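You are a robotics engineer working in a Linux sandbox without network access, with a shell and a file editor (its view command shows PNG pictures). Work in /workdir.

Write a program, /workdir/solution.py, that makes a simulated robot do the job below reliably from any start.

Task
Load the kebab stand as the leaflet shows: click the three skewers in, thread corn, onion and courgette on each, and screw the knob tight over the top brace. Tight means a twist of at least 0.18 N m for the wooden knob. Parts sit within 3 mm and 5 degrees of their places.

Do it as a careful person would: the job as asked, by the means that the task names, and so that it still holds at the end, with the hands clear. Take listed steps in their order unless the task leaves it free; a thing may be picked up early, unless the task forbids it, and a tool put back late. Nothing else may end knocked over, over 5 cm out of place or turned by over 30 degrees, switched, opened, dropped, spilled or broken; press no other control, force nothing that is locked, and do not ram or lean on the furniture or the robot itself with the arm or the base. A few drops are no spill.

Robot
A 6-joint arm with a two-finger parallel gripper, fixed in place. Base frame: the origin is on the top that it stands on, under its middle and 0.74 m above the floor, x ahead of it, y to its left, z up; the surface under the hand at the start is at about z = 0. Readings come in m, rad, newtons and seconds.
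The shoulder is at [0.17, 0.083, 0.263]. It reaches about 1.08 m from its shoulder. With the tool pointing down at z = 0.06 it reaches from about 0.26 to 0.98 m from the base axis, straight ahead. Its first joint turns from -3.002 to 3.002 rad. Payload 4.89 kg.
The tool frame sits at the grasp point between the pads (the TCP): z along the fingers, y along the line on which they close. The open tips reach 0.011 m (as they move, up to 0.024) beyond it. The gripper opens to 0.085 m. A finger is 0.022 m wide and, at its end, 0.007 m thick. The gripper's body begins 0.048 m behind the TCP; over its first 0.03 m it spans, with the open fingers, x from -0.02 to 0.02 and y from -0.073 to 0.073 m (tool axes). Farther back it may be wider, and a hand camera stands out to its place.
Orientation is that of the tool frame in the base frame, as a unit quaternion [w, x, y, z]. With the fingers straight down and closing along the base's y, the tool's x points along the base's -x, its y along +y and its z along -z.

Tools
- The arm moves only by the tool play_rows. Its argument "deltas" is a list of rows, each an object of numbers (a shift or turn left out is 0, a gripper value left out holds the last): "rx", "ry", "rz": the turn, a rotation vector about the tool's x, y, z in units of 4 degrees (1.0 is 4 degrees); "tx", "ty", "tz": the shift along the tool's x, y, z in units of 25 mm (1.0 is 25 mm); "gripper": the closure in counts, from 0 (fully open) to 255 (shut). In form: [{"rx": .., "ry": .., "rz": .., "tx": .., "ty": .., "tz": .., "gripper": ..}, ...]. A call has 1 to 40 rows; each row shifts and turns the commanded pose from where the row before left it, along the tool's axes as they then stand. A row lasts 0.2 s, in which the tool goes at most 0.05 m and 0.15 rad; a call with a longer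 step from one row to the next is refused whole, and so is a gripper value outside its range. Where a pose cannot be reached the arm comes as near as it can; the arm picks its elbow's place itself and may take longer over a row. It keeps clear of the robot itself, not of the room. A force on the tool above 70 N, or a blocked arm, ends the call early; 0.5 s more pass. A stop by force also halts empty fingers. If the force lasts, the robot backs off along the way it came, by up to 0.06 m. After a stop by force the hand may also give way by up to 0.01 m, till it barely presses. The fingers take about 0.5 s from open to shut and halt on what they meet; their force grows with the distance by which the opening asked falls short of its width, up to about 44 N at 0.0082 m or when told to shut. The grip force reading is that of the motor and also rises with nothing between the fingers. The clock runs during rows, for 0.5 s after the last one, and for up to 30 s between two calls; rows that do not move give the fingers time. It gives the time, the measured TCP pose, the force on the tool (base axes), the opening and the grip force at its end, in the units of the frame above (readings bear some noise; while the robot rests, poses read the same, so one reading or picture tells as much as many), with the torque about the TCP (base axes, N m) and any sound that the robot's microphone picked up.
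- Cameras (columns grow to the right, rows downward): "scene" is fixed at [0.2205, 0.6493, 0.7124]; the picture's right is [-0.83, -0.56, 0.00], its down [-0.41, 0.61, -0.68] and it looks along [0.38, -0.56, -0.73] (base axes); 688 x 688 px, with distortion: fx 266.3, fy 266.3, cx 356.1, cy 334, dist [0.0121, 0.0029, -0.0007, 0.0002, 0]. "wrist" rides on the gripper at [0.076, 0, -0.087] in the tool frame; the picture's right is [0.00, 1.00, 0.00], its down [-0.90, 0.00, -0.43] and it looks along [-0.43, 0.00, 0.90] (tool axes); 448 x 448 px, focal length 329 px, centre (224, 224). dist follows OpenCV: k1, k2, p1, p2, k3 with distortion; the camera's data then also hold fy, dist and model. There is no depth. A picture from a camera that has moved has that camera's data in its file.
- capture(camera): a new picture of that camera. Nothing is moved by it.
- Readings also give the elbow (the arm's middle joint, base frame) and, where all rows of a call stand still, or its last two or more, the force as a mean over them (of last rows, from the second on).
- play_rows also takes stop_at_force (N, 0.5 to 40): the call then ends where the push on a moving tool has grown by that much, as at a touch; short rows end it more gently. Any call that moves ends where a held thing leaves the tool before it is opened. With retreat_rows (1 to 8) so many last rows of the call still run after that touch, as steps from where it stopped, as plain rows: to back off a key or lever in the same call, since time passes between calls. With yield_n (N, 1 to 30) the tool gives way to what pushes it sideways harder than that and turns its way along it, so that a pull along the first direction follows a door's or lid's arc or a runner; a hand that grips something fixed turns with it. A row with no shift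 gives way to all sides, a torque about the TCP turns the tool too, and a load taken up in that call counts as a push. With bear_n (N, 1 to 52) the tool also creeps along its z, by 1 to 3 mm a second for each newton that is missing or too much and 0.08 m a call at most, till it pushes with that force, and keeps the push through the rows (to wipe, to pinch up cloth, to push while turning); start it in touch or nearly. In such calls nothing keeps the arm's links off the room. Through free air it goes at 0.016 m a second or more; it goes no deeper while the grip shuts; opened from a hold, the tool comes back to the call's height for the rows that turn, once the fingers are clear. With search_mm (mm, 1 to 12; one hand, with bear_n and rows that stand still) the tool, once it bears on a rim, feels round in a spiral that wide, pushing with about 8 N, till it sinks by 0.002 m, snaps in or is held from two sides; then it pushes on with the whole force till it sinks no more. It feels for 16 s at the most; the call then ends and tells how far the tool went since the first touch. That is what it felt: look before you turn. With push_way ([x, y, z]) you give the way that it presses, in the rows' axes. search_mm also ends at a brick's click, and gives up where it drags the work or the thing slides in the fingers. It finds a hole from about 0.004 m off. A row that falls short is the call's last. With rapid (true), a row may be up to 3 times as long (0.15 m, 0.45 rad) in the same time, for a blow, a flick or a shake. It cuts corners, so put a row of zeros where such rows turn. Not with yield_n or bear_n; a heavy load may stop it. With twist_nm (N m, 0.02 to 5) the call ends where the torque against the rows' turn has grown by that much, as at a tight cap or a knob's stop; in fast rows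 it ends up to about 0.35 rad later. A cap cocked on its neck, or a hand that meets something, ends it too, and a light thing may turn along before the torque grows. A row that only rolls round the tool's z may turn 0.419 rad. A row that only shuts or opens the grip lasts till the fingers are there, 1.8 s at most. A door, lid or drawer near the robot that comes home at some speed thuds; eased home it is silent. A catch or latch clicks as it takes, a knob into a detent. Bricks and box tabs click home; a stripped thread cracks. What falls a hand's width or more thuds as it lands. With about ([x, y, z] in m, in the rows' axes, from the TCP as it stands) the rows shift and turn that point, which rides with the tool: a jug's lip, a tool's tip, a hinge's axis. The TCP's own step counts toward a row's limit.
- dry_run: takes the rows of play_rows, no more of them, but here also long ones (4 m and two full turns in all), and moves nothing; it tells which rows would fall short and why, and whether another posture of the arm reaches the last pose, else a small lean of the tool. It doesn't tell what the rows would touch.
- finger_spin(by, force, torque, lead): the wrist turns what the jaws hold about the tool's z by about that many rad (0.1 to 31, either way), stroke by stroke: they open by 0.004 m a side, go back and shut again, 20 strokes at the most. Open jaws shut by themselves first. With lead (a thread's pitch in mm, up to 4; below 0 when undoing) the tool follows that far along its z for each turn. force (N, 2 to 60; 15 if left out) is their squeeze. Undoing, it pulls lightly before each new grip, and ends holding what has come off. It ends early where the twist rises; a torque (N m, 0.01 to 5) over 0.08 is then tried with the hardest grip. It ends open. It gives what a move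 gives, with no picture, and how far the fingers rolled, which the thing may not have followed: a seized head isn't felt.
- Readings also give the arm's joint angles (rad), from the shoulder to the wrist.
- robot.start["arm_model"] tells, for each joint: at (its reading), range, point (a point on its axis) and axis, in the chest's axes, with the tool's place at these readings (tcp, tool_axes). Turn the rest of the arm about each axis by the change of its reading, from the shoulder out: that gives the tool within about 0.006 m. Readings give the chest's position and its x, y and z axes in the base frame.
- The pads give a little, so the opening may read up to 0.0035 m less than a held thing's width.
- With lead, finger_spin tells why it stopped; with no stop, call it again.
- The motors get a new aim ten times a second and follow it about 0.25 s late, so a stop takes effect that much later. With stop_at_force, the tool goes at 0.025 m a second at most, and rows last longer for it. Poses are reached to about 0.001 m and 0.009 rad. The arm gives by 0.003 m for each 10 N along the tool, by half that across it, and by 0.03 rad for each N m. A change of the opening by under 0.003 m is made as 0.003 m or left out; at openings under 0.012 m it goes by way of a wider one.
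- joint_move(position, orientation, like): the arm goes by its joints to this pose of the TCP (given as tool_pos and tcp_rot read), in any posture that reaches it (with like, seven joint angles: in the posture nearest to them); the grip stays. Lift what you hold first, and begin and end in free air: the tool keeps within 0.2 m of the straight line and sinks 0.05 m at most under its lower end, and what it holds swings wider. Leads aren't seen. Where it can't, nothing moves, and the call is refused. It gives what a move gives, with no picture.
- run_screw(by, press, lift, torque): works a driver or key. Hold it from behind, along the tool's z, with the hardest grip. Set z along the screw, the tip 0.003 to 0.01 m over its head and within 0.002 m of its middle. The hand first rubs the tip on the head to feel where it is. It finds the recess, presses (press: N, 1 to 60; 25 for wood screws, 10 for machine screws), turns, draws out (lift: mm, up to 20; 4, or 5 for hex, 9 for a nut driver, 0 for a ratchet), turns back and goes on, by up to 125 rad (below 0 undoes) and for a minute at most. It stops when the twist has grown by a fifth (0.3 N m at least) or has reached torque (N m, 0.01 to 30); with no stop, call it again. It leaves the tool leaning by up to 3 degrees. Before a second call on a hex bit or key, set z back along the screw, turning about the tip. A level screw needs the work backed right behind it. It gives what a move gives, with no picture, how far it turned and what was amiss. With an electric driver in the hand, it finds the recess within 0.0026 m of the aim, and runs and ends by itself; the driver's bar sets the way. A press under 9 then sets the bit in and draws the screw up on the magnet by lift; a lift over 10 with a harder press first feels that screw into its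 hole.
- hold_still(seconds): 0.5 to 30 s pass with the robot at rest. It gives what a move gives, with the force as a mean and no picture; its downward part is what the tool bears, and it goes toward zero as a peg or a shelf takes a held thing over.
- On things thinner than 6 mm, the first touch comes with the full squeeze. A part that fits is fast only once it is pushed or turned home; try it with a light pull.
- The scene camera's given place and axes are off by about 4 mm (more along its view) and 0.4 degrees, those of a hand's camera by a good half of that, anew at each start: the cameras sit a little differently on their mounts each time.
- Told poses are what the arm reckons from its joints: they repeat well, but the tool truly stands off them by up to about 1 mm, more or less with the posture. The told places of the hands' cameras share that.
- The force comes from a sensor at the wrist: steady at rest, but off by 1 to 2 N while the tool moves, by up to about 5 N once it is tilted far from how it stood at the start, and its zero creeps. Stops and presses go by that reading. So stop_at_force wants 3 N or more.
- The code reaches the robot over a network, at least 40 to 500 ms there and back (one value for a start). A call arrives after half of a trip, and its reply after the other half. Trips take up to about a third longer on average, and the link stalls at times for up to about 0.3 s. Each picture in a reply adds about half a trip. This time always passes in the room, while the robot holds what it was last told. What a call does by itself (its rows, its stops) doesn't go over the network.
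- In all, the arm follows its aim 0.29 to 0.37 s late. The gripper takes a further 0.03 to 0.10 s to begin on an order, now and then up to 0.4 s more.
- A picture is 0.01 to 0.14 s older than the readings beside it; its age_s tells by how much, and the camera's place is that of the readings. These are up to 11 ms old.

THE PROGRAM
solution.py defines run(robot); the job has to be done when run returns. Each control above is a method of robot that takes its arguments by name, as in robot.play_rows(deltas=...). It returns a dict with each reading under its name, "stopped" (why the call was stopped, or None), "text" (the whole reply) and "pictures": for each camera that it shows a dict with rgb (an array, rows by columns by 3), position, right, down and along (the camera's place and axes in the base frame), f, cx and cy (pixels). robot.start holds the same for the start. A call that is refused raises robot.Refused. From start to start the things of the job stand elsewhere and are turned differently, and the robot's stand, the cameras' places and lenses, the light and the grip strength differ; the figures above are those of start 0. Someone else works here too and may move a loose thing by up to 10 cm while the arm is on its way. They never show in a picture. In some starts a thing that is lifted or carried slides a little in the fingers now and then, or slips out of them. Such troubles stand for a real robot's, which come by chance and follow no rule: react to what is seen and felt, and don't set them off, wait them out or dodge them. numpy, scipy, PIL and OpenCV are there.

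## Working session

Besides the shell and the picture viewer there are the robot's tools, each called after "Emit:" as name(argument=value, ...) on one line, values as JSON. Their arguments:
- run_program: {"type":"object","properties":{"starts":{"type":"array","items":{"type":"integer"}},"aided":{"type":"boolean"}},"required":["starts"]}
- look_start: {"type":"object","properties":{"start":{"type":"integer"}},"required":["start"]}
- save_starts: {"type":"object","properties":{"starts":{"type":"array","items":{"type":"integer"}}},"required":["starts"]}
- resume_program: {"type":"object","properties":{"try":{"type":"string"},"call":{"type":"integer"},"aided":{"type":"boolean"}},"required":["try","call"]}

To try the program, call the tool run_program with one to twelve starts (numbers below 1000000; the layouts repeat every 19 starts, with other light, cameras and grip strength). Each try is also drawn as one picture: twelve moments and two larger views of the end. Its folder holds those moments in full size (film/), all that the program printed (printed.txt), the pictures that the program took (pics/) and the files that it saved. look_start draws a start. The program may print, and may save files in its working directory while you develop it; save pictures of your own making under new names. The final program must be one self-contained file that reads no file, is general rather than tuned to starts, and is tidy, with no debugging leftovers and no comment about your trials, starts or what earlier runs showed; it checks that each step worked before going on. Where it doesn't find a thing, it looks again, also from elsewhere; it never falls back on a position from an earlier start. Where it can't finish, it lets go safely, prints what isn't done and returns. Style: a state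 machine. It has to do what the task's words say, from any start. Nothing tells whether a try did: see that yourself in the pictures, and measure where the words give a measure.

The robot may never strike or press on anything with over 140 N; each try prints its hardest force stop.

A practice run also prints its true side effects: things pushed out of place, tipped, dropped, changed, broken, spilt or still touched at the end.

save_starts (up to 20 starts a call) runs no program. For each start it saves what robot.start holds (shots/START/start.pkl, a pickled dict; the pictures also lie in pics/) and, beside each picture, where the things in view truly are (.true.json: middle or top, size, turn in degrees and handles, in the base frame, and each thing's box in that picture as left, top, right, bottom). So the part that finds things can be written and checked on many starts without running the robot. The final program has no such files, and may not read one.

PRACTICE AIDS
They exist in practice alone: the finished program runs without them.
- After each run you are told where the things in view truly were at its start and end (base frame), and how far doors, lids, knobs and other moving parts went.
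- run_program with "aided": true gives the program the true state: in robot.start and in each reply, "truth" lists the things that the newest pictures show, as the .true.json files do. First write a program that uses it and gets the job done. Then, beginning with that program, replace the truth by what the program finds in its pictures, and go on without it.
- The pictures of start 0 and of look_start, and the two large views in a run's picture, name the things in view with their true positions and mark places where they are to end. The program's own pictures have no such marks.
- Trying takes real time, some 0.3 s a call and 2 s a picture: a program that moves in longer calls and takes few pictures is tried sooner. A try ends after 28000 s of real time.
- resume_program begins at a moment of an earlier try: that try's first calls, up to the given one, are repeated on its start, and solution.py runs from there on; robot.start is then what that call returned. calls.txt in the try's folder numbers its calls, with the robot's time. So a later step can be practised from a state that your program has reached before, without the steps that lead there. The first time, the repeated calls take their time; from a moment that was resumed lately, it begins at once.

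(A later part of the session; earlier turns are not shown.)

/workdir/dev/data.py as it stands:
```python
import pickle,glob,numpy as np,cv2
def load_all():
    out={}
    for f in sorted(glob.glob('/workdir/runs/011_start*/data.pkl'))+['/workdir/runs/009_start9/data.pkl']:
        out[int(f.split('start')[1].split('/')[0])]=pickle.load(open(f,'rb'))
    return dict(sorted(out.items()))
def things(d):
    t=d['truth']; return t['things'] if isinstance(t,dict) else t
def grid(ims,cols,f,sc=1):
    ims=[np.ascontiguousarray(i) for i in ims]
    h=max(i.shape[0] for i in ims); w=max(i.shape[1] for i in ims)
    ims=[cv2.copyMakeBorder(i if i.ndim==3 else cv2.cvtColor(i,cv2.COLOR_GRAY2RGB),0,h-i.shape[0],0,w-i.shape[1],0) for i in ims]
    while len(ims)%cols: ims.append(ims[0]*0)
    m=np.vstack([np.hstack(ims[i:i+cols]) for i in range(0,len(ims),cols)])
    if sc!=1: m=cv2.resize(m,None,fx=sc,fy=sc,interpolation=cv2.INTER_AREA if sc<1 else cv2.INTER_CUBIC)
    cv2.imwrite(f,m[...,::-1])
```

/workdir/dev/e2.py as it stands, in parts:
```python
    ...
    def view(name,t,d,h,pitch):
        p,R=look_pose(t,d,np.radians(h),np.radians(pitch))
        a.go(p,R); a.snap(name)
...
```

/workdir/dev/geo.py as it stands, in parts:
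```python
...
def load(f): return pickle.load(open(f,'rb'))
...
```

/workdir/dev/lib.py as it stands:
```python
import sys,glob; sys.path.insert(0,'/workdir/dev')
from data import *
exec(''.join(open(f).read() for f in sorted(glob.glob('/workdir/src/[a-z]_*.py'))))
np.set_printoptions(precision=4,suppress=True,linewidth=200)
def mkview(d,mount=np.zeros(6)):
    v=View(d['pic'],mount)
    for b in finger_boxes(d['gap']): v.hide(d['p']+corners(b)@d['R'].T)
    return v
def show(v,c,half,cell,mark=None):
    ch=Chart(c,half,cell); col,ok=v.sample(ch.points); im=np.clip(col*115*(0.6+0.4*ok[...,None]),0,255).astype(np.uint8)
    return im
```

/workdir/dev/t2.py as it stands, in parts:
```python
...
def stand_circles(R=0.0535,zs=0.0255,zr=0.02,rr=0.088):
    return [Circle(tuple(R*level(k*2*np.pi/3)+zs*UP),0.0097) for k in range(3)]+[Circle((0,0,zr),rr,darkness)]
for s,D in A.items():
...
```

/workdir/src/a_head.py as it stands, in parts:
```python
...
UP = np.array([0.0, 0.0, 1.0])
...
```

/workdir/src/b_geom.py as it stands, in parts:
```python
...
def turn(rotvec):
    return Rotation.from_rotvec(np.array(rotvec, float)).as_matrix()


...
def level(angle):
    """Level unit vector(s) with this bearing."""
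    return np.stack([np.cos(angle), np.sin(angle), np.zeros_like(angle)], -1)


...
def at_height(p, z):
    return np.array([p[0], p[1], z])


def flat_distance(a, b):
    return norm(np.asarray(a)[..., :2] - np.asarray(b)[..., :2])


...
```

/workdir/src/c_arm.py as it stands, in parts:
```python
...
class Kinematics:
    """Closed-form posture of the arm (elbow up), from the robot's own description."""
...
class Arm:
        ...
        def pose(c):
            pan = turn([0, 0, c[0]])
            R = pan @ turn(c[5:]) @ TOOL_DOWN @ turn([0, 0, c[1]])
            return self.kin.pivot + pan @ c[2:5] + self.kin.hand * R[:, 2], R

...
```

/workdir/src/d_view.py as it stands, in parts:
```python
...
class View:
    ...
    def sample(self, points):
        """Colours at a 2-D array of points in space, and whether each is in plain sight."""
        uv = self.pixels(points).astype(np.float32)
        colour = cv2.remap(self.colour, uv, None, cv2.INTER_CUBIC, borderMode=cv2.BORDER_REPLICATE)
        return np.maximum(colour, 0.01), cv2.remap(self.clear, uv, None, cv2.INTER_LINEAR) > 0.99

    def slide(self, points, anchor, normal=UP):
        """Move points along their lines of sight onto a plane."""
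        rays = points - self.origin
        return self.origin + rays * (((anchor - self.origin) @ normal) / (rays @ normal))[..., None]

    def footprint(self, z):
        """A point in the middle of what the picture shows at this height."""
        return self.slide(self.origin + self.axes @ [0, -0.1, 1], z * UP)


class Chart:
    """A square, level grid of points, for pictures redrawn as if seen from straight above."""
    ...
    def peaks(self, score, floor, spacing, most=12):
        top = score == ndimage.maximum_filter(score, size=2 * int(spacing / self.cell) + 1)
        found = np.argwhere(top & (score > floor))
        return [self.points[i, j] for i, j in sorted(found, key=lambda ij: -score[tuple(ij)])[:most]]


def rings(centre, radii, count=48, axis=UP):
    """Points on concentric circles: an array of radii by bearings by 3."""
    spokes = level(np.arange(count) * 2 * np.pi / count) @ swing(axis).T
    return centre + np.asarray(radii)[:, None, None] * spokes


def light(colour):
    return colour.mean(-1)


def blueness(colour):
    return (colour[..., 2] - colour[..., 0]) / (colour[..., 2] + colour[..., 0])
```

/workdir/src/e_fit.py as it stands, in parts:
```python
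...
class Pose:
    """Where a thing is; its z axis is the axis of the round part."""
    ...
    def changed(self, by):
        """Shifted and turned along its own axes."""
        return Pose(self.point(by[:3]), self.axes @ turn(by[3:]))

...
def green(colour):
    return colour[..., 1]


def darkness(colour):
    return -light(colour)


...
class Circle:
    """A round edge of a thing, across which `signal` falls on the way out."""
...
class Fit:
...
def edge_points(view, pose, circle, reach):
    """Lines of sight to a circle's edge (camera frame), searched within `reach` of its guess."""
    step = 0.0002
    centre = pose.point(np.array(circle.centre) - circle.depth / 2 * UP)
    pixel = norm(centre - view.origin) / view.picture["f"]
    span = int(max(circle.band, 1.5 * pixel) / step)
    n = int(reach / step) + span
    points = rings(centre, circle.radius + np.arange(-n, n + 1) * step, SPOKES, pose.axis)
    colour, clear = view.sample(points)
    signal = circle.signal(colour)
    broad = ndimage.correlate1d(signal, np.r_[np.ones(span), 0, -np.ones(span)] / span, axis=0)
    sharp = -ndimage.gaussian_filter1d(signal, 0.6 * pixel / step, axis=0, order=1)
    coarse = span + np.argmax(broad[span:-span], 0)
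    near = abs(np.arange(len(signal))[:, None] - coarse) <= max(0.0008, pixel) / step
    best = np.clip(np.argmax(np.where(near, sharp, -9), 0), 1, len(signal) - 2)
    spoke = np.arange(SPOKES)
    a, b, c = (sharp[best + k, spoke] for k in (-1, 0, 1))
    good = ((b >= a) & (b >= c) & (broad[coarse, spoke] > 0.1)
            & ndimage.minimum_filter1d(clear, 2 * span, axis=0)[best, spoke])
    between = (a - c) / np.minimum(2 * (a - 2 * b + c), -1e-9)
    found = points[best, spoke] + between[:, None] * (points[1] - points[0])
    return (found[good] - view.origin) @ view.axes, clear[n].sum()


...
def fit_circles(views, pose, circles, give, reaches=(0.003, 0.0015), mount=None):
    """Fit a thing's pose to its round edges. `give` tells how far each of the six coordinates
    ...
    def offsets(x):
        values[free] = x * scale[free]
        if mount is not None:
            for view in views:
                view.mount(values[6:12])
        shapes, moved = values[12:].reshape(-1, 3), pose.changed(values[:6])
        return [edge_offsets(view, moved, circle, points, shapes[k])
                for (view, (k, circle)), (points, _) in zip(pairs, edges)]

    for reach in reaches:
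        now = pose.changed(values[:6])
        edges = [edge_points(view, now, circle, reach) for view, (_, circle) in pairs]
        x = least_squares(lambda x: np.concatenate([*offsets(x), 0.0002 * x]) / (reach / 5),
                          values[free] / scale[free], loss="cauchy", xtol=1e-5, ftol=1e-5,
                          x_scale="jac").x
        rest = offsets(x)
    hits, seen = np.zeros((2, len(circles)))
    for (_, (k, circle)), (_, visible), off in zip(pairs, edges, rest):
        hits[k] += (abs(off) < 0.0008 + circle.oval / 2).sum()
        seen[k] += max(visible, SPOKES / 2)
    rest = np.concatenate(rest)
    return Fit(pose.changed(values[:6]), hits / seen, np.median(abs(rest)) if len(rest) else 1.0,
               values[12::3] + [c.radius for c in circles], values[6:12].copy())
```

```bash
cd /workdir && python3 - <<'EOF'
s=open('src/e_fit.py').read()
old=s[s.index("    for reach in reaches:"):s.index("    hits, seen = np.zeros")]
new='''    def cost(x, tolerance):
        off = np.concatenate(offsets(x)) / tolerance
        return np.r_[np.sign(off) * np.sqrt(np.log1p(off ** 2)), stiffness * x]

    stiffness = np.r_[np.ones(6), np.full(6, 5.0), np.ones(3 * len(circles))][free]
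    for reach in reaches:
        now = pose.changed(values[:6])
        edges = [edge_points(view, now, circle, reach) for view, (_, circle) in pairs]
        rest = offsets(least_squares(cost, values[free] / scale[free], args=(reach / 5,),
                                     xtol=1e-5, ftol=1e-5, x_scale="jac").x)
'''
open('src/e_fit.py','w').write(s.replace(old,new))
EOF
python3 dev/t2.py
cat > dev/t3.py <<'EOF'
exec(open('/workdir/dev/lib.py').read())
A=load_all(); M=pickle.load(open('/workdir/dev/mounts.pkl','rb'))
P={}
rad=np.arange(0,0.032,0.002)
for s,D in A.items():
    for d in D:
        v=mkview(d,M.get(s,np.zeros(6)))
        for t in things(d):
            z={'corn wheel':0,'onion slice':0,'courgette slice':0,'steel skewer':0.032,'wooden knob':0}.get(t['name'])
            if z is None or t['tilt']>3: continue
            c=at_height(t['centre'],z or t['foot_top_z'][1])
            col,ok=v.sample(rings(c,rad))
            if ok.all(): P.setdefault(t['name'],[]).append(np.median(col,1))
for k,p in P.items():
    p=np.array(p); print(k,len(p))
    for nm,f in (('L',light(p)),('R/G',p[...,0]/p[...,1]),('B/G',p[...,2]/p[...,1])):
        for q in (3,50,97): print('  ',nm,q,' '.join('%.2f'%x for x in np.percentile(f,q,axis=0)))
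import pickle
k=Kinematics(pickle.load(open('shots/0/start.pkl','rb'))); print(vars(k))
EOF
python3 dev/t3.py
```

```text
2 [ 0.  -1.6] [0.95 0.91 0.94 0.08] 0.141 [ 1.  -1.5 -4.3] [0.22 0.21 0.12] [53.48 25.54 10.22] [ 0.29 18.2  88.63] 0.3
4 [1.3 0.4] [1.   1.   1.   0.06] 0.175 [-1.2 -1.1 -7.6] [0.14 0.15 0.  ] [53.39 25.57 10.56] [ 0.39 20.39 87.59] 0.3
5 [-0.5  2. ] [0.92 0.92 0.92 0.12] 0.158 [-2.3  2.1  0.2] [0.11 0.03 0.14] [53.51 25.41 10.29] [ 0.14 18.54 88.3 ] 0.3
6 [-0.6 -1. ] [0.93 0.94 0.94 0.09] 0.117 [-1.9  2.1 -1.2] [0.13 0.15 0.1 ] [53.49 25.46 10.28] [ 0.05 18.59 88.22] 0.3
8 [-0. -1.] [0.92 0.94 0.94 0.04] 0.126 [-3.1  2.6 -2.6] [-0.16  0.15 -0.09] [53.47 25.66 10.31] [ 0.16 19.3  88.02] 0.3
9 [1.8 0.6] [0.95 0.96 0.97 0.1 ] 0.125 [-0.3  0.4 -3. ] [0.03 0.19 0.07] [53.49 25.49 10.25] [ 0.12 17.79 88.74] 0.3
12 [1.4 0.7] [0.96 0.92 0.93 0.12] 0.158 [-0.6 -1.7 -0.5] [ 0.03 -0.05 -0.14] [53.53 25.51 10.16] [ 0.42 17.58 88.98] 0.3
14 [-1.9 -0.1] [0.91 0.99 1.   0.01] 0.136 [-1.3  2.6 -1.6] [-0.11  0.09  0.01] [53.48 25.48 10.47] [ 0.3  20.05 88.  ] 0.3
15 [-1.6 -0.2] [0.93 0.92 0.96 0.11] 0.204 [ 0.4 -1.5 -2.3] [0.12 0.38 0.22] [53.44 25.37 10.28] [ 0.3  18.3  88.59] 0.3
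17 [ 1.1 -2.5] [0.92 0.94 0.93 0.05] 0.135 [-2.   1.4  2.5] [0.17 0.13 0.18] [53.52 25.46 10.35] [ 1.6  21.33 87.04] 0.3
corn wheel 97
   L 3 0.17 0.33 1.21 1.44 1.44 1.44 1.43 1.40 1.37 1.37 1.29 0.91 0.72 0.70 0.73 0.74
   L 50 0.45 0.79 1.39 1.64 1.63 1.61 1.59 1.53 1.50 1.49 1.44 1.04 0.89 0.88 0.89 0.90
   L 97 1.12 1.32 1.69 1.86 1.83 1.81 1.79 1.69 1.69 1.66 1.63 1.15 1.09 1.09 1.11 1.11
   R/G 3 0.95 0.97 0.97 0.97 0.97 0.98 0.98 0.99 0.99 0.99 0.99 1.01 0.82 0.80 0.80 0.79
   R/G 50 1.02 1.00 0.99 0.99 1.00 1.00 1.01 1.01 1.02 1.02 1.03 1.12 1.06 0.91 0.88 0.87
   R/G 97 1.18 1.06 1.01 1.03 1.03 1.03 1.03 1.05 1.07 1.07 1.09 1.20 1.24 1.23 1.24 1.23
   B/G 3 0.20 0.58 0.84 0.86 0.84 0.82 0.78 0.55 0.42 0.40 0.40 0.45 0.57 0.63 0.66 0.68
   B/G 50 0.68 0.80 0.89 0.93 0.92 0.90 0.86 0.76 0.71 0.70 0.66 0.68 0.84 0.91 0.96 1.01
   B/G 97 0.86 0.91 0.94 0.99 0.98 0.97 0.95 0.88 0.86 0.85 0.81 0.88 1.02 1.09 1.10 1.10
onion slice 112
   L 3 0.12 0.32 1.05 1.26 1.36 1.35 1.46 1.47 1.42 1.44 1.11 0.66 0.66 0.66 0.69 0.71
   L 50 0.50 0.76 1.24 1.49 1.57 1.63 1.62 1.64 1.64 1.62 1.35 0.83 0.78 0.80 0.83 0.86
   L 97 1.19 1.28 1.45 1.69 1.79 1.90 1.82 1.90 1.88 1.86 1.56 1.03 1.02 1.03 1.05 1.07
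   R/G 3 1.04 1.06 1.05 1.01 1.00 0.99 1.00 1.00 1.00 1.01 1.04 0.82 0.79 0.77 0.77 0.77
   R/G 50 1.17 1.13 1.10 1.07 1.06 1.05 1.05 1.05 1.05 1.06 1.10 0.95 0.86 0.80 0.79 0.79
   R/G 97 1.94 1.28 1.16 1.14 1.11 1.12 1.10 1.09 1.11 1.11 1.22 1.29 1.24 1.22 1.23 1.21
   B/G 3 1.00 1.00 1.06 1.04 1.01 1.02 1.01 1.01 1.01 1.00 1.01 0.77 0.72 0.71 0.71 0.70
   B/G 50 1.17 1.13 1.10 1.08 1.07 1.06 1.06 1.06 1.06 1.07 1.09 1.12 1.12 1.11 1.11 1.11
   B/G 97 1.78 1.35 1.15 1.12 1.11 1.10 1.10 1.10 1.10 1.11 1.14 1.20 1.17 1.14 1.13 1.13
courgette slice 139
   L 3 0.06 0.27 1.13 1.42 1.42 1.43 1.43 1.43 1.42 1.40 0.88 0.67 0.65 0.65 0.69 0.71
   L 50 0.36 0.76 1.34 1.61 1.61 1.61 1.61 1.61 1.61 1.57 1.11 0.81 0.79 0.83 0.85 0.88
   L 97 1.14 1.21 1.64 1.82 1.82 1.82 1.82 1.82 1.81 1.77 1.27 1.03 1.04 1.08 1.10 1.13
   R/G 3 0.73 0.89 0.96 0.97 0.96 0.96 0.96 0.96 0.95 0.93 0.79 0.73 0.75 0.76 0.77 0.77
   R/G 50 0.97 0.98 0.98 0.99 0.99 0.99 0.98 0.98 0.97 0.95 0.87 0.78 0.78 0.78 0.78 0.78
   R/G 97 1.11 1.02 1.00 1.03 1.03 1.03 1.03 1.02 1.02 1.01 1.03 1.12 1.19 1.20 1.19 1.20
   B/G 3 0.06 0.37 0.74 0.80 0.81 0.81 0.81 0.81 0.80 0.74 0.69 0.67 0.69 0.69 0.69 0.69
   B/G 50 0.51 0.69 0.81 0.88 0.90 0.90 0.90 0.89 0.88 0.84 0.80 0.94 1.01 1.08 1.09 1.09
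   B/G 97 0.82 0.83 0.91 0.97 0.99 0.99 0.99 0.99 0.98 0.95 0.90 1.06 1.10 1.12 1.12 1.12
steel skewer 292
   L 3 0.65 0.96 1.34 1.42 1.43 1.41 1.14 0.81 0.85 0.91 0.93 0.94 0.96 0.93 0.80 0.73
   L 50 1.34 1.53 1.65 1.67 1.67 1.67 1.47 1.02 0.97 1.01 1.05 1.07 1.09 1.10 1.07 0.98
   L 97 1.92 1.90 1.93 1.95 1.96 1.96 1.84 1.24 1.18 1.13 1.16 1.20 1.21 1.21 1.19 1.17
   R/G 3 0.93 0.95 0.95 0.95 0.96 0.96 0.97 1.05 1.06 1.05 1.05 1.04 1.07 0.95 0.81 0.79
   R/G 50 0.97 0.97 0.98 0.98 0.98 0.99 1.02 1.12 1.15 1.16 1.16 1.16 1.17 1.16 1.15 1.01
   R/G 97 1.00 1.01 1.02 1.03 1.03 1.03 1.12 1.18 1.20 1.21 1.21 1.21 1.21 1.20 1.20 1.20
   B/G 3 0.92 0.95 0.95 0.95 0.95 0.94 0.83 0.71 0.71 0.70 0.70 0.70 0.70 0.70 0.71 0.73
   B/G 50 0.98 0.99 1.00 1.01 1.00 1.00 0.95 0.76 0.74 0.73 0.73 0.73 0.74 0.75 0.78 0.89
   B/G 97 1.04 1.05 1.06 1.06 1.06 1.06 1.02 0.87 0.86 0.86 0.88 0.91 0.92 0.92 1.01 1.04
wooden knob 89
   L 3 0.85 0.85 0.85 0.84 0.83 0.81 0.71 0.60 0.61 0.71 0.73 0.77 0.80 0.83 0.85 0.86
   L 50 0.93 0.93 0.92 0.90 0.89 0.86 0.81 0.73 0.80 0.86 0.88 0.90 0.91 0.92 0.93 0.94
   L 97 1.16 1.17 1.17 1.14 1.14 1.11 1.09 1.13 1.13 1.13 1.14 1.14 1.14 1.11 1.05 1.06
   R/G 3 1.07 1.07 1.05 1.01 1.00 0.98 0.94 0.87 0.81 0.78 0.77 0.76 0.76 0.77 0.77 0.77
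   R/G 50 1.14 1.15 1.15 1.14 1.13 1.12 1.11 1.04 0.92 0.81 0.78 0.78 0.78 0.78 0.78 0.78
   R/G 97 1.17 1.17 1.17 1.16 1.16 1.15 1.18 1.18 1.06 0.98 0.93 0.96 0.94 0.94 0.93 0.90
   B/G 3 0.80 0.80 0.81 0.81 0.82 0.83 0.81 0.81 0.88 0.92 0.93 0.93 0.93 0.93 0.95 0.94
   B/G 50 0.82 0.82 0.83 0.83 0.84 0.85 0.87 0.87 1.01 1.10 1.11 1.11 1.11 1.11 1.11 1.11
   B/G 97 0.88 0.88 0.90 0.91 0.92 0.91 0.94 1.00 1.08 1.13 1.14 1.14 1.14 1.14 1.14 1.13
{'pivot': array([0.0601, 0.    , 0.2632]), 'upper': np.float64(0.42508505389030765), 'fore': np.float64(0.3920500683378942), 'offset': np.float64(0.13399948000000003), 'wrist': np.float64(0.09995805599999999), 'hand': np.float64(0.24204207), 'bend_range': [0.03491, 2.86234], 'roll_limit': 3.05433}
```

```bash
cd /workdir && cat > dev/t3.py <<'EOF'
exec(open('/workdir/dev/lib.py').read())
A=load_all(); M=pickle.load(open('/workdir/dev/mounts.pkl','rb'))
ims=[]
for tag,nm,z,half in (('stand','kebab stand',0.02,0.11),('wooden knob','wooden knob',0.026,0.04),('top brace','top brace',0.004,0.09),('steel skewer','steel skewer',0.032,0.06)):
  for s in (2,4,6,8,12,15):
    d=[d for d in A[s] if d['tag']==tag][0]; v=mkview(d,M[s])
    t=[t for t in things(d) if t['name']==nm]; t=t[len(t)//2]
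    ims.append(show(v,at_height(t['centre'],z),half,half/130))
grid(ims,6,'dev/v.png')
EOF
python3 dev/t3.py
```

```text
(no output)
```

View /workdir/dev/v.png

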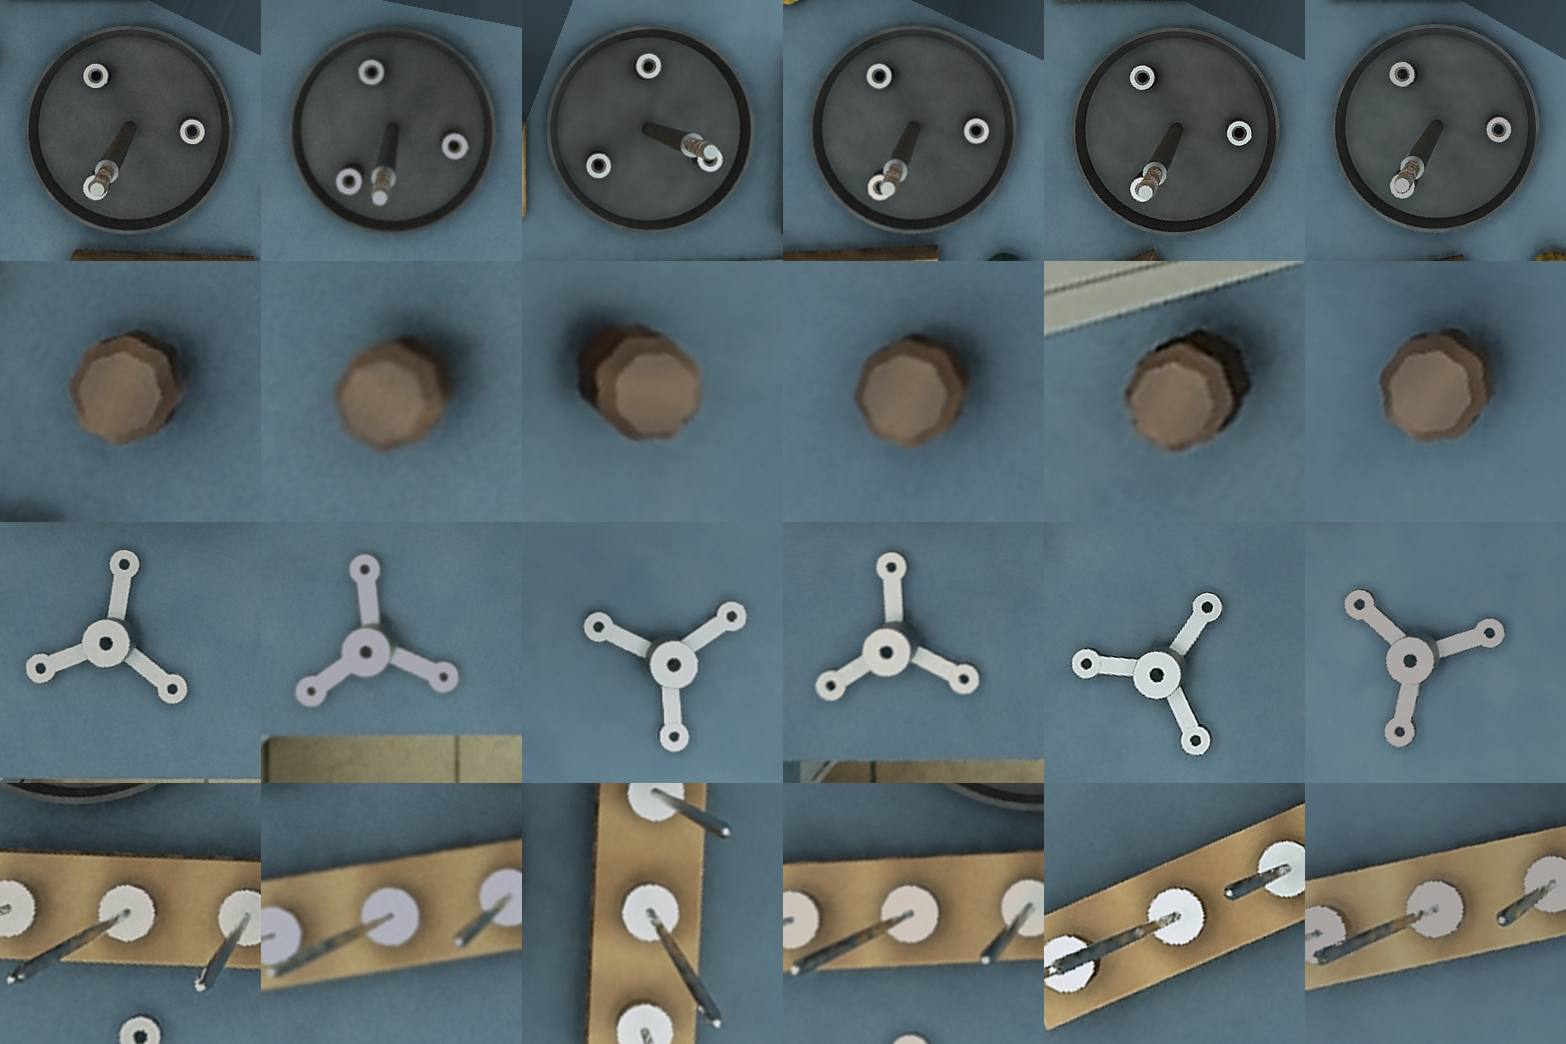

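```bash
cd /workdir && cat > src/f_kit.py <<'EOF'
# ---------------------------------------------------------------- the kit

PITCH_RADIUS = 0.0535       # of the sockets round the post, and of the brace's eyes
SOCKET_TOP = 0.0255
SHOULDER, POST_TOP = 0.130, 0.156
ROD, PEG = 0.114, 0.023     # a skewer's length above and below the top of its collar
PLACES = PITCH_RADIUS * level(np.arange(3) * 2 * np.pi / 3)


@dataclass(eq=False)
class Kind:
    """A kind of part. Its origin is the middle of its top face (a skewer's: of its collar)."""
    name: str
    count: int
    top: float          # height of that face where the part waits
    seat: float         # and on the stand
    width: float        # between the pads
    grip: float         # where the TCP holds it, above that face
    circles: list
    body: list          # upright cylinders: (centre of the top, radius, height)
    hues: tuple = ()    # of a slice's skin, in degrees


def slice_kind(name, height, seat, width, face, hues):
    return Kind(name, 3, height, seat, width, -0.001, [Circle((0, 0, 0), face, oval=0.0006)],
                [((0, 0, 0), width / 2 + 0.001, height)], hues)


SKEWER = Kind("skewer", 3, 0.032, 0.034, 0.005, 0.080, [Circle((0, 0, 0), 0.0127, blue)],
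              [((0, 0, 0), 0.0125, PEG), (ROD * UP, 0.0025, ROD)])
CORN = slice_kind("corn wheel", 0.030, 0.064, 0.044, 0.0213, (43, 62))
ONION = slice_kind("onion slice", 0.024, 0.088, 0.043, 0.0207, (280, 355))
COURGETTE = slice_kind("courgette slice", 0.027, 0.115, 0.041, 0.0197, (72, 140))
BRACE = Kind("top brace", 1, 0.018, 0.148, 0.032, 0.011,
             [Circle((0, 0, 0), 0.016)] + [Circle(eye - 0.014 * UP, 0.0098) for eye in PLACES],
             [((0, 0, 0), 0.016, 0.018)] + [(eye * s - 0.014 * UP, 0.009, 0.004)
                                            for eye in PLACES for s in (0.6, 1)])
KNOB = Kind("knob", 1, 0.031, 0.179, 0.032, 0.001,
            [Circle((0, 0, -0.006), 0.016, not_blue, depth=0.016)], [((0, 0, 0), 0.016, 0.031)])
SLICES = (CORN, ONION, COURGETTE)
LEAFLET_ORDER = (SKEWER, *SLICES, BRACE, KNOB)


@dataclass(eq=False)
class Part:
    kind: Kind
    pose: Pose
    quality: float = 0.0


# ---------------------------------------------------------------- finding the parts

def hue_and_chroma(colour):
    hue, saturation, _ = np.moveaxis(cv2.cvtColor(np.float32(colour), cv2.COLOR_RGB2HSV), -1, 0)
    return hue, saturation


def slice_by_skin(view, centre):
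    """Which vegetable this is, by the colour round the edge of its cut face."""
    hue, chroma = hue_and_chroma(view.sample(rings(centre, np.arange(0.016, 0.0255, 0.001)))[0])
    votes = [(chroma ** 2 * ((hue > kind.hues[0]) & (hue < kind.hues[1]))).mean() for kind in SLICES]
    return SLICES[np.argmax(votes)] if max(votes) > 0.002 else None


def threefold(view, centre, radii):
    """The bearing of one of three bright spokes or spots round a centre."""
    bright = light(view.sample(rings(centre, radii, 120))[0]).mean(0)
    return -np.angle(np.fft.fft(bright)[3]) / 3


def candidates(view, chart):
    """Spots in a picture that look like loose parts: (kind or None for any slice, point)."""
    colour, clear = view.sample(chart.points)
    red, grn, blu = np.moveaxis(colour, -1, 0)
    bright, mean = light(colour), chart.ring_mean
    table = blueness(colour) > 0.07
    in_sight = mean(clear, 0, 0.018) > 0.9
    face, wide = mean(bright, 0.006, 0.0115), mean(bright, 0.012, 0.017)
    hole = face - mean(bright, 0, 0.003)
    is_slice = (np.minimum(face, wide) > 1.15) & (wide - mean(bright, 0.024, 0.029) > 0.15)
    is_hub = (face > 1.15) & (mean(table, 0.022, 0.040) > 0.5)
    wood = (red > 1.04 * grn) & (blu < 0.88 * grn)
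    collar = mean(blu, 0, 0.011) - mean(blu, 0.014, 0.019)
    brown = mean((red > grn) & (red > 1.12 * blu) & (blu > 0.7 * grn) & (bright < 1.35), 0, 0.012)
    scores = ((None, hole * is_slice, 0.2), (BRACE, hole * is_hub, 0.2),
              (SKEWER, collar * (mean(wood, 0.015, 0.022) > 0.5), 0.3),
              (KNOB, brown * mean(table, 0.022, 0.028), 0.45))
    return [(kind, point) for kind, score, floor in scores
            for point in chart.peaks(score * in_sight, floor, 0.016)]


def find_parts(view, chart):
    """The loose parts that one picture shows within a chart."""
    parts = []
    for kind, point in candidates(view, chart):
        kind = kind or slice_by_skin(view, point)
        if kind is None:
            continue
        pose = Pose(view.slide(point, kind.top * UP))
        if kind is BRACE:
            pose.axes = turn(UP * threefold(view, view.slide(point, 0.004 * UP) * 0 + at_height(pose.origin, 0.004), np.linspace(0.03, 0.06, 8)))
        tilt = 0.1 if kind in SLICES else 0
        fit = fit_circles([view], pose, kind.circles, [0.003, 0.003, 0, tilt, tilt, 0.05 * (kind is BRACE)])
        parts.append((Part(kind, fit.pose, fit.support.mean()), fit))
    return parts
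EOF
python3 - <<'EOF'
s=open('/workdir/src/e_fit.py').read()
s=s.replace('''def darkness(colour):''','''def blue(colour):
    return colour[..., 2]


def darkness(colour):''')
open('/workdir/src/e_fit.py','w').write(s)
EOF
sed -i 's/rr,darkness)/rr,not_blue)/' dev/t2.py; python3 dev/t2.py | cut -c1-60,100-
cat > dev/t4.py <<'EOF'
exec(open('/workdir/dev/lib.py').read())
import time
A=load_all(); M=pickle.load(open('/workdir/dev/mounts.pkl','rb'))
NM={'steel skewer':SKEWER,'corn wheel':CORN,'onion slice':ONION,'courgette slice':COURGETTE,'top brace':BRACE,'wooden knob':KNOB}
TP={k:[] for k in LEAFLET_ORDER}; FP=[]; FN=[]; t0=time.time(); n=0
for s,D in A.items():
    for i,d in enumerate(D):
        v=mkview(d,M.get(s,np.zeros(6))); n+=1
        ch=Chart(v.footprint(0.027),0.33,0.0015)
        found=find_parts(v,ch)
        T=[(NM[t['name']],at_height(t['centre'],0.03),t) for t in things(d) if t['name'] in NM]
        for p,f in found:
            m=[c for k,c,t in T if k is p.kind and flat_distance(c,p.pose.origin)<(0.03 if k is BRACE else 0.012)]
            if m: TP[p.kind].append((p.quality,f.radii[0]*1e3,flat_distance(m[0],p.pose.origin)*1e3))
            else: FP.append((p.quality,p.kind.name,s,i,show(v,p.pose.origin,0.05,0.001),f.radii[0]))
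        for k,c,t in T:
            if v.sample(rings(c,[0.001,0.07 if k is BRACE else 0.024]))[1].all() and flat_distance(c,v.footprint(0.027))<0.3 and not any(p.kind is k and flat_distance(c,p.pose.origin)<0.03 for p,f in found):
                FN.append((k.name,s,i,show(v,c,0.05,0.001)))
print((time.time()-t0)/n)
for k,x in TP.items(): print(k.name,len(x),np.percentile(x,[1,5,50,95,99],axis=0).T.round(2).tolist())
FP.sort(key=lambda x:-x[0]); print(len(FP),len(FN))
def lab(im,t): return cv2.putText(np.ascontiguousarray(cv2.resize(im,None,fx=1.3,fy=1.3)),t,(2,12),0,0.4,(255,255,0))
grid([lab(x[4],'%s %.2f %d/%d'%(x[1][:4],x[0],x[2],x[3])) for x in FP[:36]]+[lab(x[3],'FN %s %d/%d'%(x[0][:4],x[1],x[2])) for x in FN[:36]],12,'dev/v.png')
EOF
python3 dev/t4.py
```

```text
2 [ 0.  -1.6] [0.95 0.91 0.94 0.78] 0.176 [ 1.1 -1.8 -4.4] [.07 18.02 88.72] 0.3
4 [1.3 0.4] [1.   0.99 0.99 0.73] 0.194 [-1.  -1.4 -7.5] [0.4 17.38 88.66] 0.3
5 [-0.5  2. ] [0.9  0.93 0.93 0.77] 0.206 [-2.4  1.7  0.2] [.16 17.67 88.81] 0.3
6 [-0.6 -1. ] [0.91 0.94 0.94 0.78] 0.158 [-2.   1.6 -1.2] [.09 17.47 88.75] 0.3
8 [-0. -1.] [0.89 0.94 0.93 0.8 ] 0.174 [-3.   2.1 -2.6] [-00.15 17.14 88.95] 0.3
9 [1.8 0.6] [0.94 0.96 0.97 0.85] 0.163 [-0.1 -0.  -3.1] [-00.11 17.4  88.85] 0.3
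12 [1.4 0.7] [0.96 0.92 0.92 0.85] 0.19 [-0.5 -2.1 -0.6] [-00.05 18.1  88.75] 0.3
14 [-1.9 -0.1] [0.91 0.99 1.   0.82] 0.186 [-1.   2.2 -1.6]  [ 0.19 17.69 88.79] 0.3
15 [-1.6 -0.2] [0.92 0.94 0.96 0.82] 0.229 [ 0.6 -1.7 -2.4] 0.1  18.57 88.57] 0.3
17 [ 1.1 -2.6] [0.91 0.94 0.93 0.8 ] 0.184 [-2.   1.   2.6] 0.13 17.3  88.96] 0.3
0.5115650288470379
skewer 325 [[0.69, 0.84, 0.95, 0.98, 1.0], [12.66, 12.73, 12.94, 13.22, 13.29], [0.3, 0.66, 2.01, 4.11, 5.01]]
corn wheel 165 [[0.63, 0.75, 0.92, 1.0, 1.0], [20.9, 21.01, 21.3, 22.29, 22.48], [0.24, 0.72, 2.74, 8.97, 11.2]]
onion slice 165 [[0.91, 0.96, 1.0, 1.0, 1.0], [19.87, 20.05, 20.44, 20.78, 20.94], [0.54, 0.94, 2.78, 7.73, 9.43]]
courgette slice 149 [[0.87, 0.93, 1.0, 1.0, 1.0], [19.48, 19.57, 19.89, 20.27, 20.4], [0.42, 0.79, 2.29, 8.45, 10.86]]
top brace 139 [[0.03, 0.05, 0.71, 0.86, 0.87], [14.9, 15.5, 15.91, 16.79, 17.05], [6.17, 7.78, 13.08, 28.19, 29.64]]
knob 370 [[0.41, 0.5, 0.83, 1.0, 1.0], [14.48, 14.82, 15.6, 15.98, 16.13], [0.25, 0.77, 2.25, 6.01, 7.57]]
2296 34
```

View /workdir/dev/v.png

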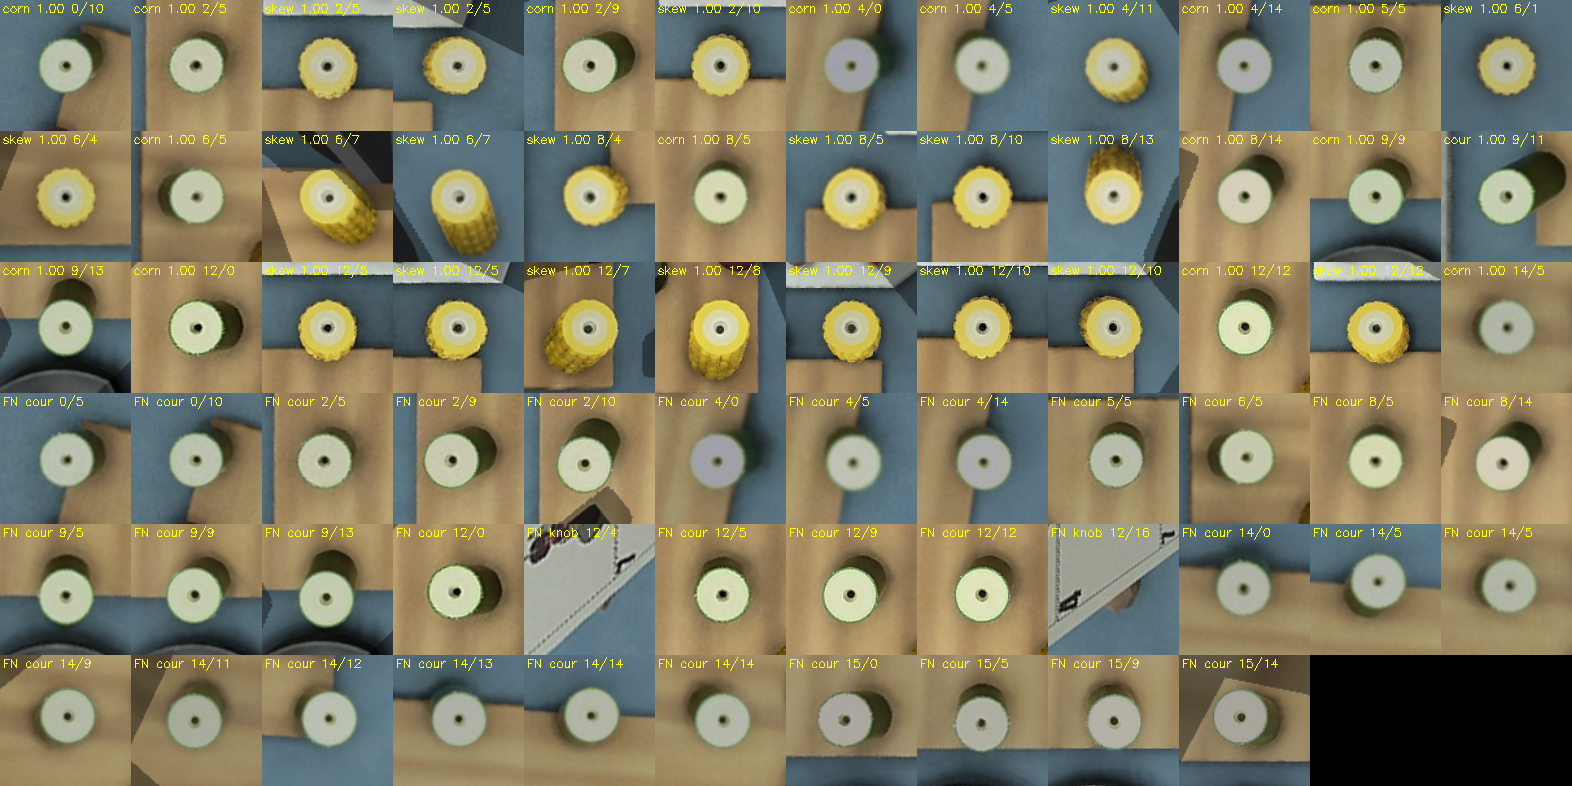

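```bash
cd /workdir && python3 - <<'EOF'
s=open('/workdir/src/f_kit.py').read()
a=s.index("def hue_and_chroma"); b=s.index("def threefold")
s=s[:a]+'''def which_slice(view, centre):
    """Corn is yellow round a pale core; an onion's skin is purple, a courgette's green."""
    core, outer, skin = np.median(view.sample(rings(centre, [0.008, 0.017, 0.020]))[0], 1)
    if core[2] / core[1] - outer[2] / outer[1] > 0.05:
        return CORN
    return ONION if skin[0] + skin[2] > 1.96 * skin[1] else COURGETTE


'''+s[b:]
s=s.replace("    hues: tuple = ()    # of a slice's skin, in degrees\n","")
s=s.replace("face, hues):","face):").replace("height)], hues)","height)])").replace(", (43, 62))",")").replace("0.0207, (280, 355))","0.0204)").replace("0.0197, (72, 140))","0.0198)")
a=s.index("def candidates")
s=s[:a]+'''def candidates(view, chart):
    """Spots in a picture that look like loose parts: (kind, or None for any slice; point)."""
    colour, clear = view.sample(chart.points)
    red, grn, blu = np.moveaxis(colour, -1, 0)
    bright, mean = light(colour), chart.ring_mean
    table = blueness(colour) > 0.07
    wood = (red > 1.04 * grn) & (blu < 0.88 * grn)
    brown = (red > grn) & (red > 1.12 * blu) & (blu > 0.7 * grn) & (bright < 1.35)
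    core, face = mean(bright, 0.006, 0.0115), mean(bright, 0.012, 0.017)
    hole = (core - mean(bright, 0, 0.003)) * (core > 1.15)
    collar = mean(blu, 0.004, 0.011)
    scores = (
        (None, hole * (face > 1.15) * (face - mean(bright, 0.024, 0.029) > 0.15), 0.2),
        (BRACE, hole * (mean(table, 0.020, 0.040) > 0.5), 0.2),
        (SKEWER, (collar - mean(blu, 0.014, 0.019)) * (collar > 1.15)
         * (mean(wood, 0.015, 0.022) > 0.6), 0.3),
        (KNOB, mean(brown, 0, 0.017) * (mean(brown, 0, 0.011) > 0.8)
         * (mean(table, 0.022, 0.030) > 0.5), 0.5))
    in_sight = mean(clear, 0, 0.018) > 0.9
    return [(kind, point) for kind, score, floor in scores
            for point in chart.peaks(score * in_sight, floor, 0.016)]


def find_parts(view, chart):
    """The loose parts that one picture shows within a chart."""
    parts = []
    for kind, point in candidates(view, chart):
        if any(flat_distance(view.slide(point, part.pose.origin), part.pose.origin) < 0.02
               for part, _ in parts):
            continue
        kind = kind or which_slice(view, point)
        pose = Pose(view.slide(point, kind.top * UP))
        if kind is BRACE:
            yaw = threefold(view, at_height(pose.origin, 0.004), np.linspace(0.03, 0.06, 8))
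            pose.axes = turn(yaw * UP)
        tilt = 0.1 * (kind in SLICES)
        fit = fit_circles([view], pose, kind.circles,
                          [0.003, 0.003, 0, tilt, tilt, 0.05 * (kind is BRACE)], (0.003, 0.0012))
        if fit.support.mean() > 0.55:
            parts.append((Part(kind, fit.pose, fit.support.mean()), fit))
    return parts
'''
open('/workdir/src/f_kit.py','w').write(s)
EOF
python3 dev/t4.py
```

```text
0.491437764394851
skewer 323 [[0.7, 0.84, 0.95, 0.98, 1.0], [12.67, 12.73, 12.94, 13.22, 13.29], [0.29, 0.67, 2.02, 4.06, 4.75]]
corn wheel 164 [[0.72, 0.75, 0.92, 1.0, 1.0], [20.9, 20.98, 21.27, 22.2, 22.46], [0.26, 0.8, 2.77, 8.97, 11.2]]
onion slice 164 [[0.89, 0.96, 1.0, 1.0, 1.0], [19.75, 19.95, 20.32, 20.68, 20.88], [0.54, 0.92, 2.76, 7.41, 9.42]]
courgette slice 160 [[0.88, 0.95, 1.0, 1.0, 1.0], [19.56, 19.65, 20.03, 20.4, 20.58], [0.43, 0.86, 2.49, 8.48, 10.75]]
top brace 76 [[0.58, 0.64, 0.82, 0.86, 0.87], [15.51, 15.56, 15.82, 16.22, 16.3], [10.8, 11.23, 13.14, 15.25, 16.13]]
knob 45 [[0.56, 0.57, 0.73, 0.97, 0.99], [14.47, 14.57, 15.5, 15.99, 16.14], [0.52, 0.92, 2.6, 7.11, 8.32]]
34 57
```

View /workdir/dev/v.png

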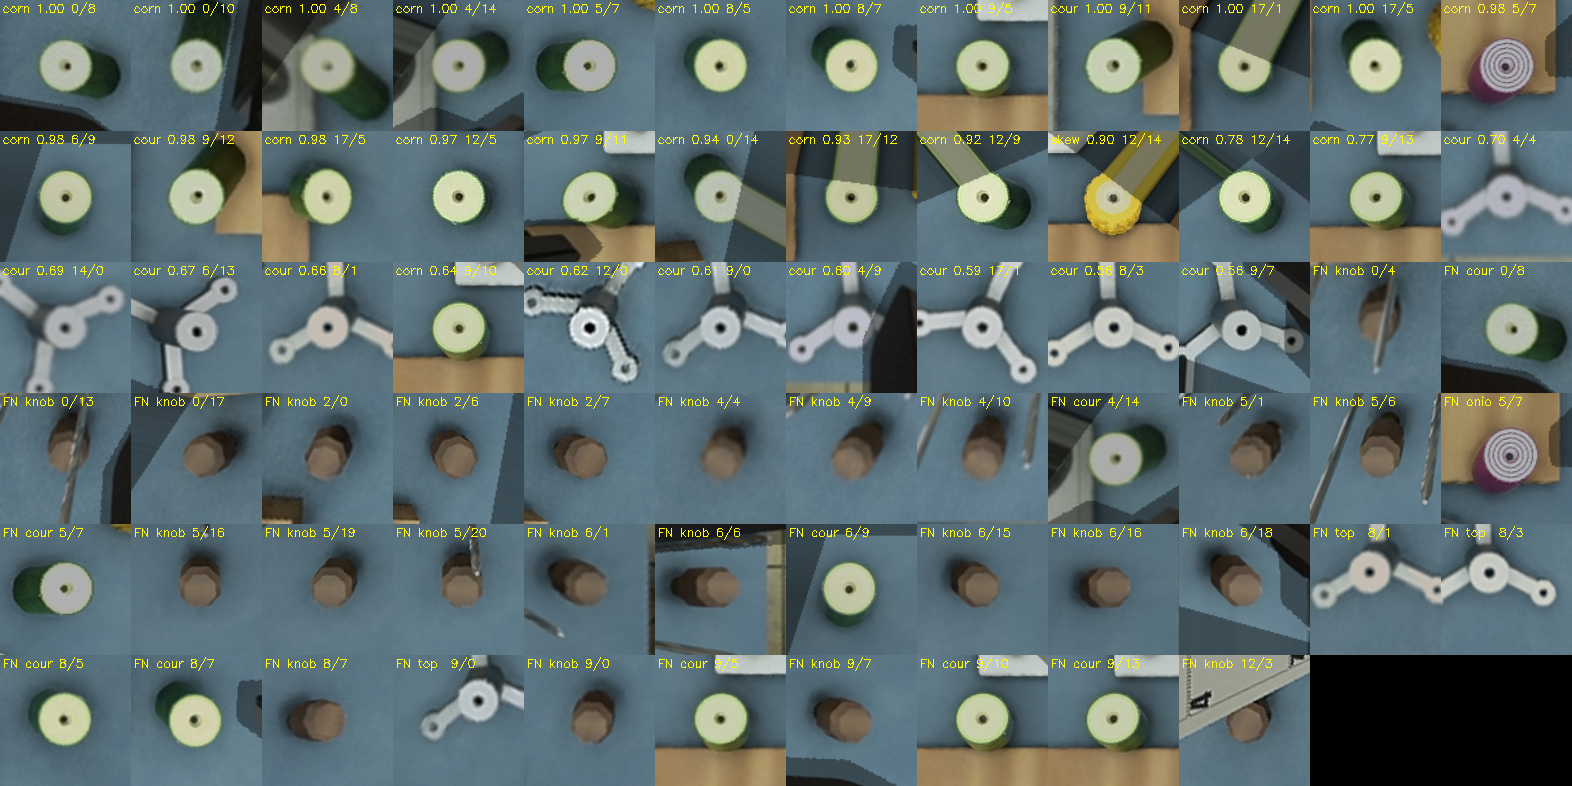

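```bash
cd /workdir && python3 - <<'EOF'
s=open('/workdir/src/e_fit.py').read()
s=s.replace('''    colour, clear = view.sample(points)
    signal = circle.signal(colour)
''','''    ends = view.slide(centre + circle.depth / 2 * pose.axis, centre, pose.axis) - centre
    points += np.sign((points[-1] - centre) @ ends)[:, None] * ends
    colour, clear = view.sample(points)
    signal = circle.signal(colour)
''')
open('/workdir/src/e_fit.py','w').write(s)
s=open('/workdir/src/f_kit.py').read()
a=s.index("def which_slice"); b=s.index("def threefold")
s=s[:a]+'''def which_slice(view, pose):
    """Corn is yellow round a pale core; an onion's skin is purple, a courgette's green."""
    colour = view.sample(rings(pose.origin, [0.008, 0.016, 0.020], axis=pose.axis))[0]
    core, outer, skin = np.median(colour / colour[..., 1:2], 1)
    if skin[0] + skin[2] > 1.96:
        return ONION
    return CORN if core[2] - outer[2] > 0.04 else COURGETTE


'''+s[b:]
a=s.index("def find_parts")
s=s[:a]+'''def find_parts(view, chart):
    """The loose parts that one picture shows within a chart."""
    parts = []
    for kind, point in candidates(view, chart):
        if any(flat_distance(view.slide(point, part.pose.origin), part.pose.origin) < 0.02
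               for part, _ in parts):
            continue
        middle = view.slide(point, (0.017 if kind is KNOB else kind.top) * UP)
        pose = Pose(at_height(middle, kind.top))
        if kind is BRACE:
            pose.axes = turn(UP * threefold(view, at_height(middle, 0.004), np.linspace(0.03, 0.06, 8)))
        tilt = 0.1 * (kind in SLICES)
        fit = fit_circles([view], pose, kind.circles,
                          [0.003, 0.003, 0, tilt, tilt, 0.05 * (kind is BRACE)], (0.0035, 0.0012))
        if kind in SLICES:
            kind = which_slice(view, fit.pose)
        if fit.support.mean() > 0.55 and abs(fit.radii[0] - kind.circles[0].radius) < 0.0016:
            parts.append((Part(kind, fit.pose, fit.support.mean()), fit))
    return parts
'''
s=s.replace("(None, hole","(ONION, hole").replace("(kind, or None for any slice; point)","(kind, point); any slice counts as onion")
s=s.replace("brown = (red > grn) & (red > 1.12 * blu) & (blu > 0.7 * grn) & (bright < 1.35)","brown = (red > grn) & (red > 1.12 * blu) & (bright < 1.3)")
s=s.replace("(mean(table, 0.022, 0.030) > 0.5), 0.5))","(mean(table, 0.024, 0.032) > 0.55), 0.6))")
s=s.replace("(KNOB, mean(brown, 0, 0.017) *","(KNOB, mean(brown, 0, 0.021) *").replace("> 0.55), 0.6))","> 0.55), 0.4))")
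open('/workdir/src/f_kit.py','w').write(s)
EOF
python3 dev/t4.py
```

```text
0.5149266193439435
skewer 323 [[0.7, 0.84, 0.95, 0.98, 1.0], [12.67, 12.73, 12.94, 13.22, 13.29], [0.3, 0.66, 2.01, 4.07, 4.75]]
corn wheel 143 [[0.59, 0.7, 0.94, 1.0, 1.0], [20.72, 20.91, 21.21, 21.88, 22.16], [0.62, 1.46, 5.18, 10.86, 11.55]]
onion slice 165 [[0.89, 0.96, 1.0, 1.0, 1.0], [19.75, 19.95, 20.32, 20.68, 20.88], [0.54, 0.92, 2.76, 7.7, 9.41]]
courgette slice 177 [[0.89, 0.94, 0.98, 1.0, 1.0], [19.83, 19.96, 20.27, 20.67, 20.85], [0.48, 0.89, 3.66, 10.47, 11.78]]
top brace 80 [[0.58, 0.63, 0.82, 0.86, 0.87], [15.51, 15.56, 15.83, 16.22, 16.36], [10.81, 11.28, 13.08, 15.22, 16.1]]
knob 88 [[0.62, 0.72, 0.94, 1.0, 1.0], [14.72, 14.83, 15.31, 15.82, 16.15], [0.42, 1.03, 3.17, 6.68, 7.47]]
32 8
```

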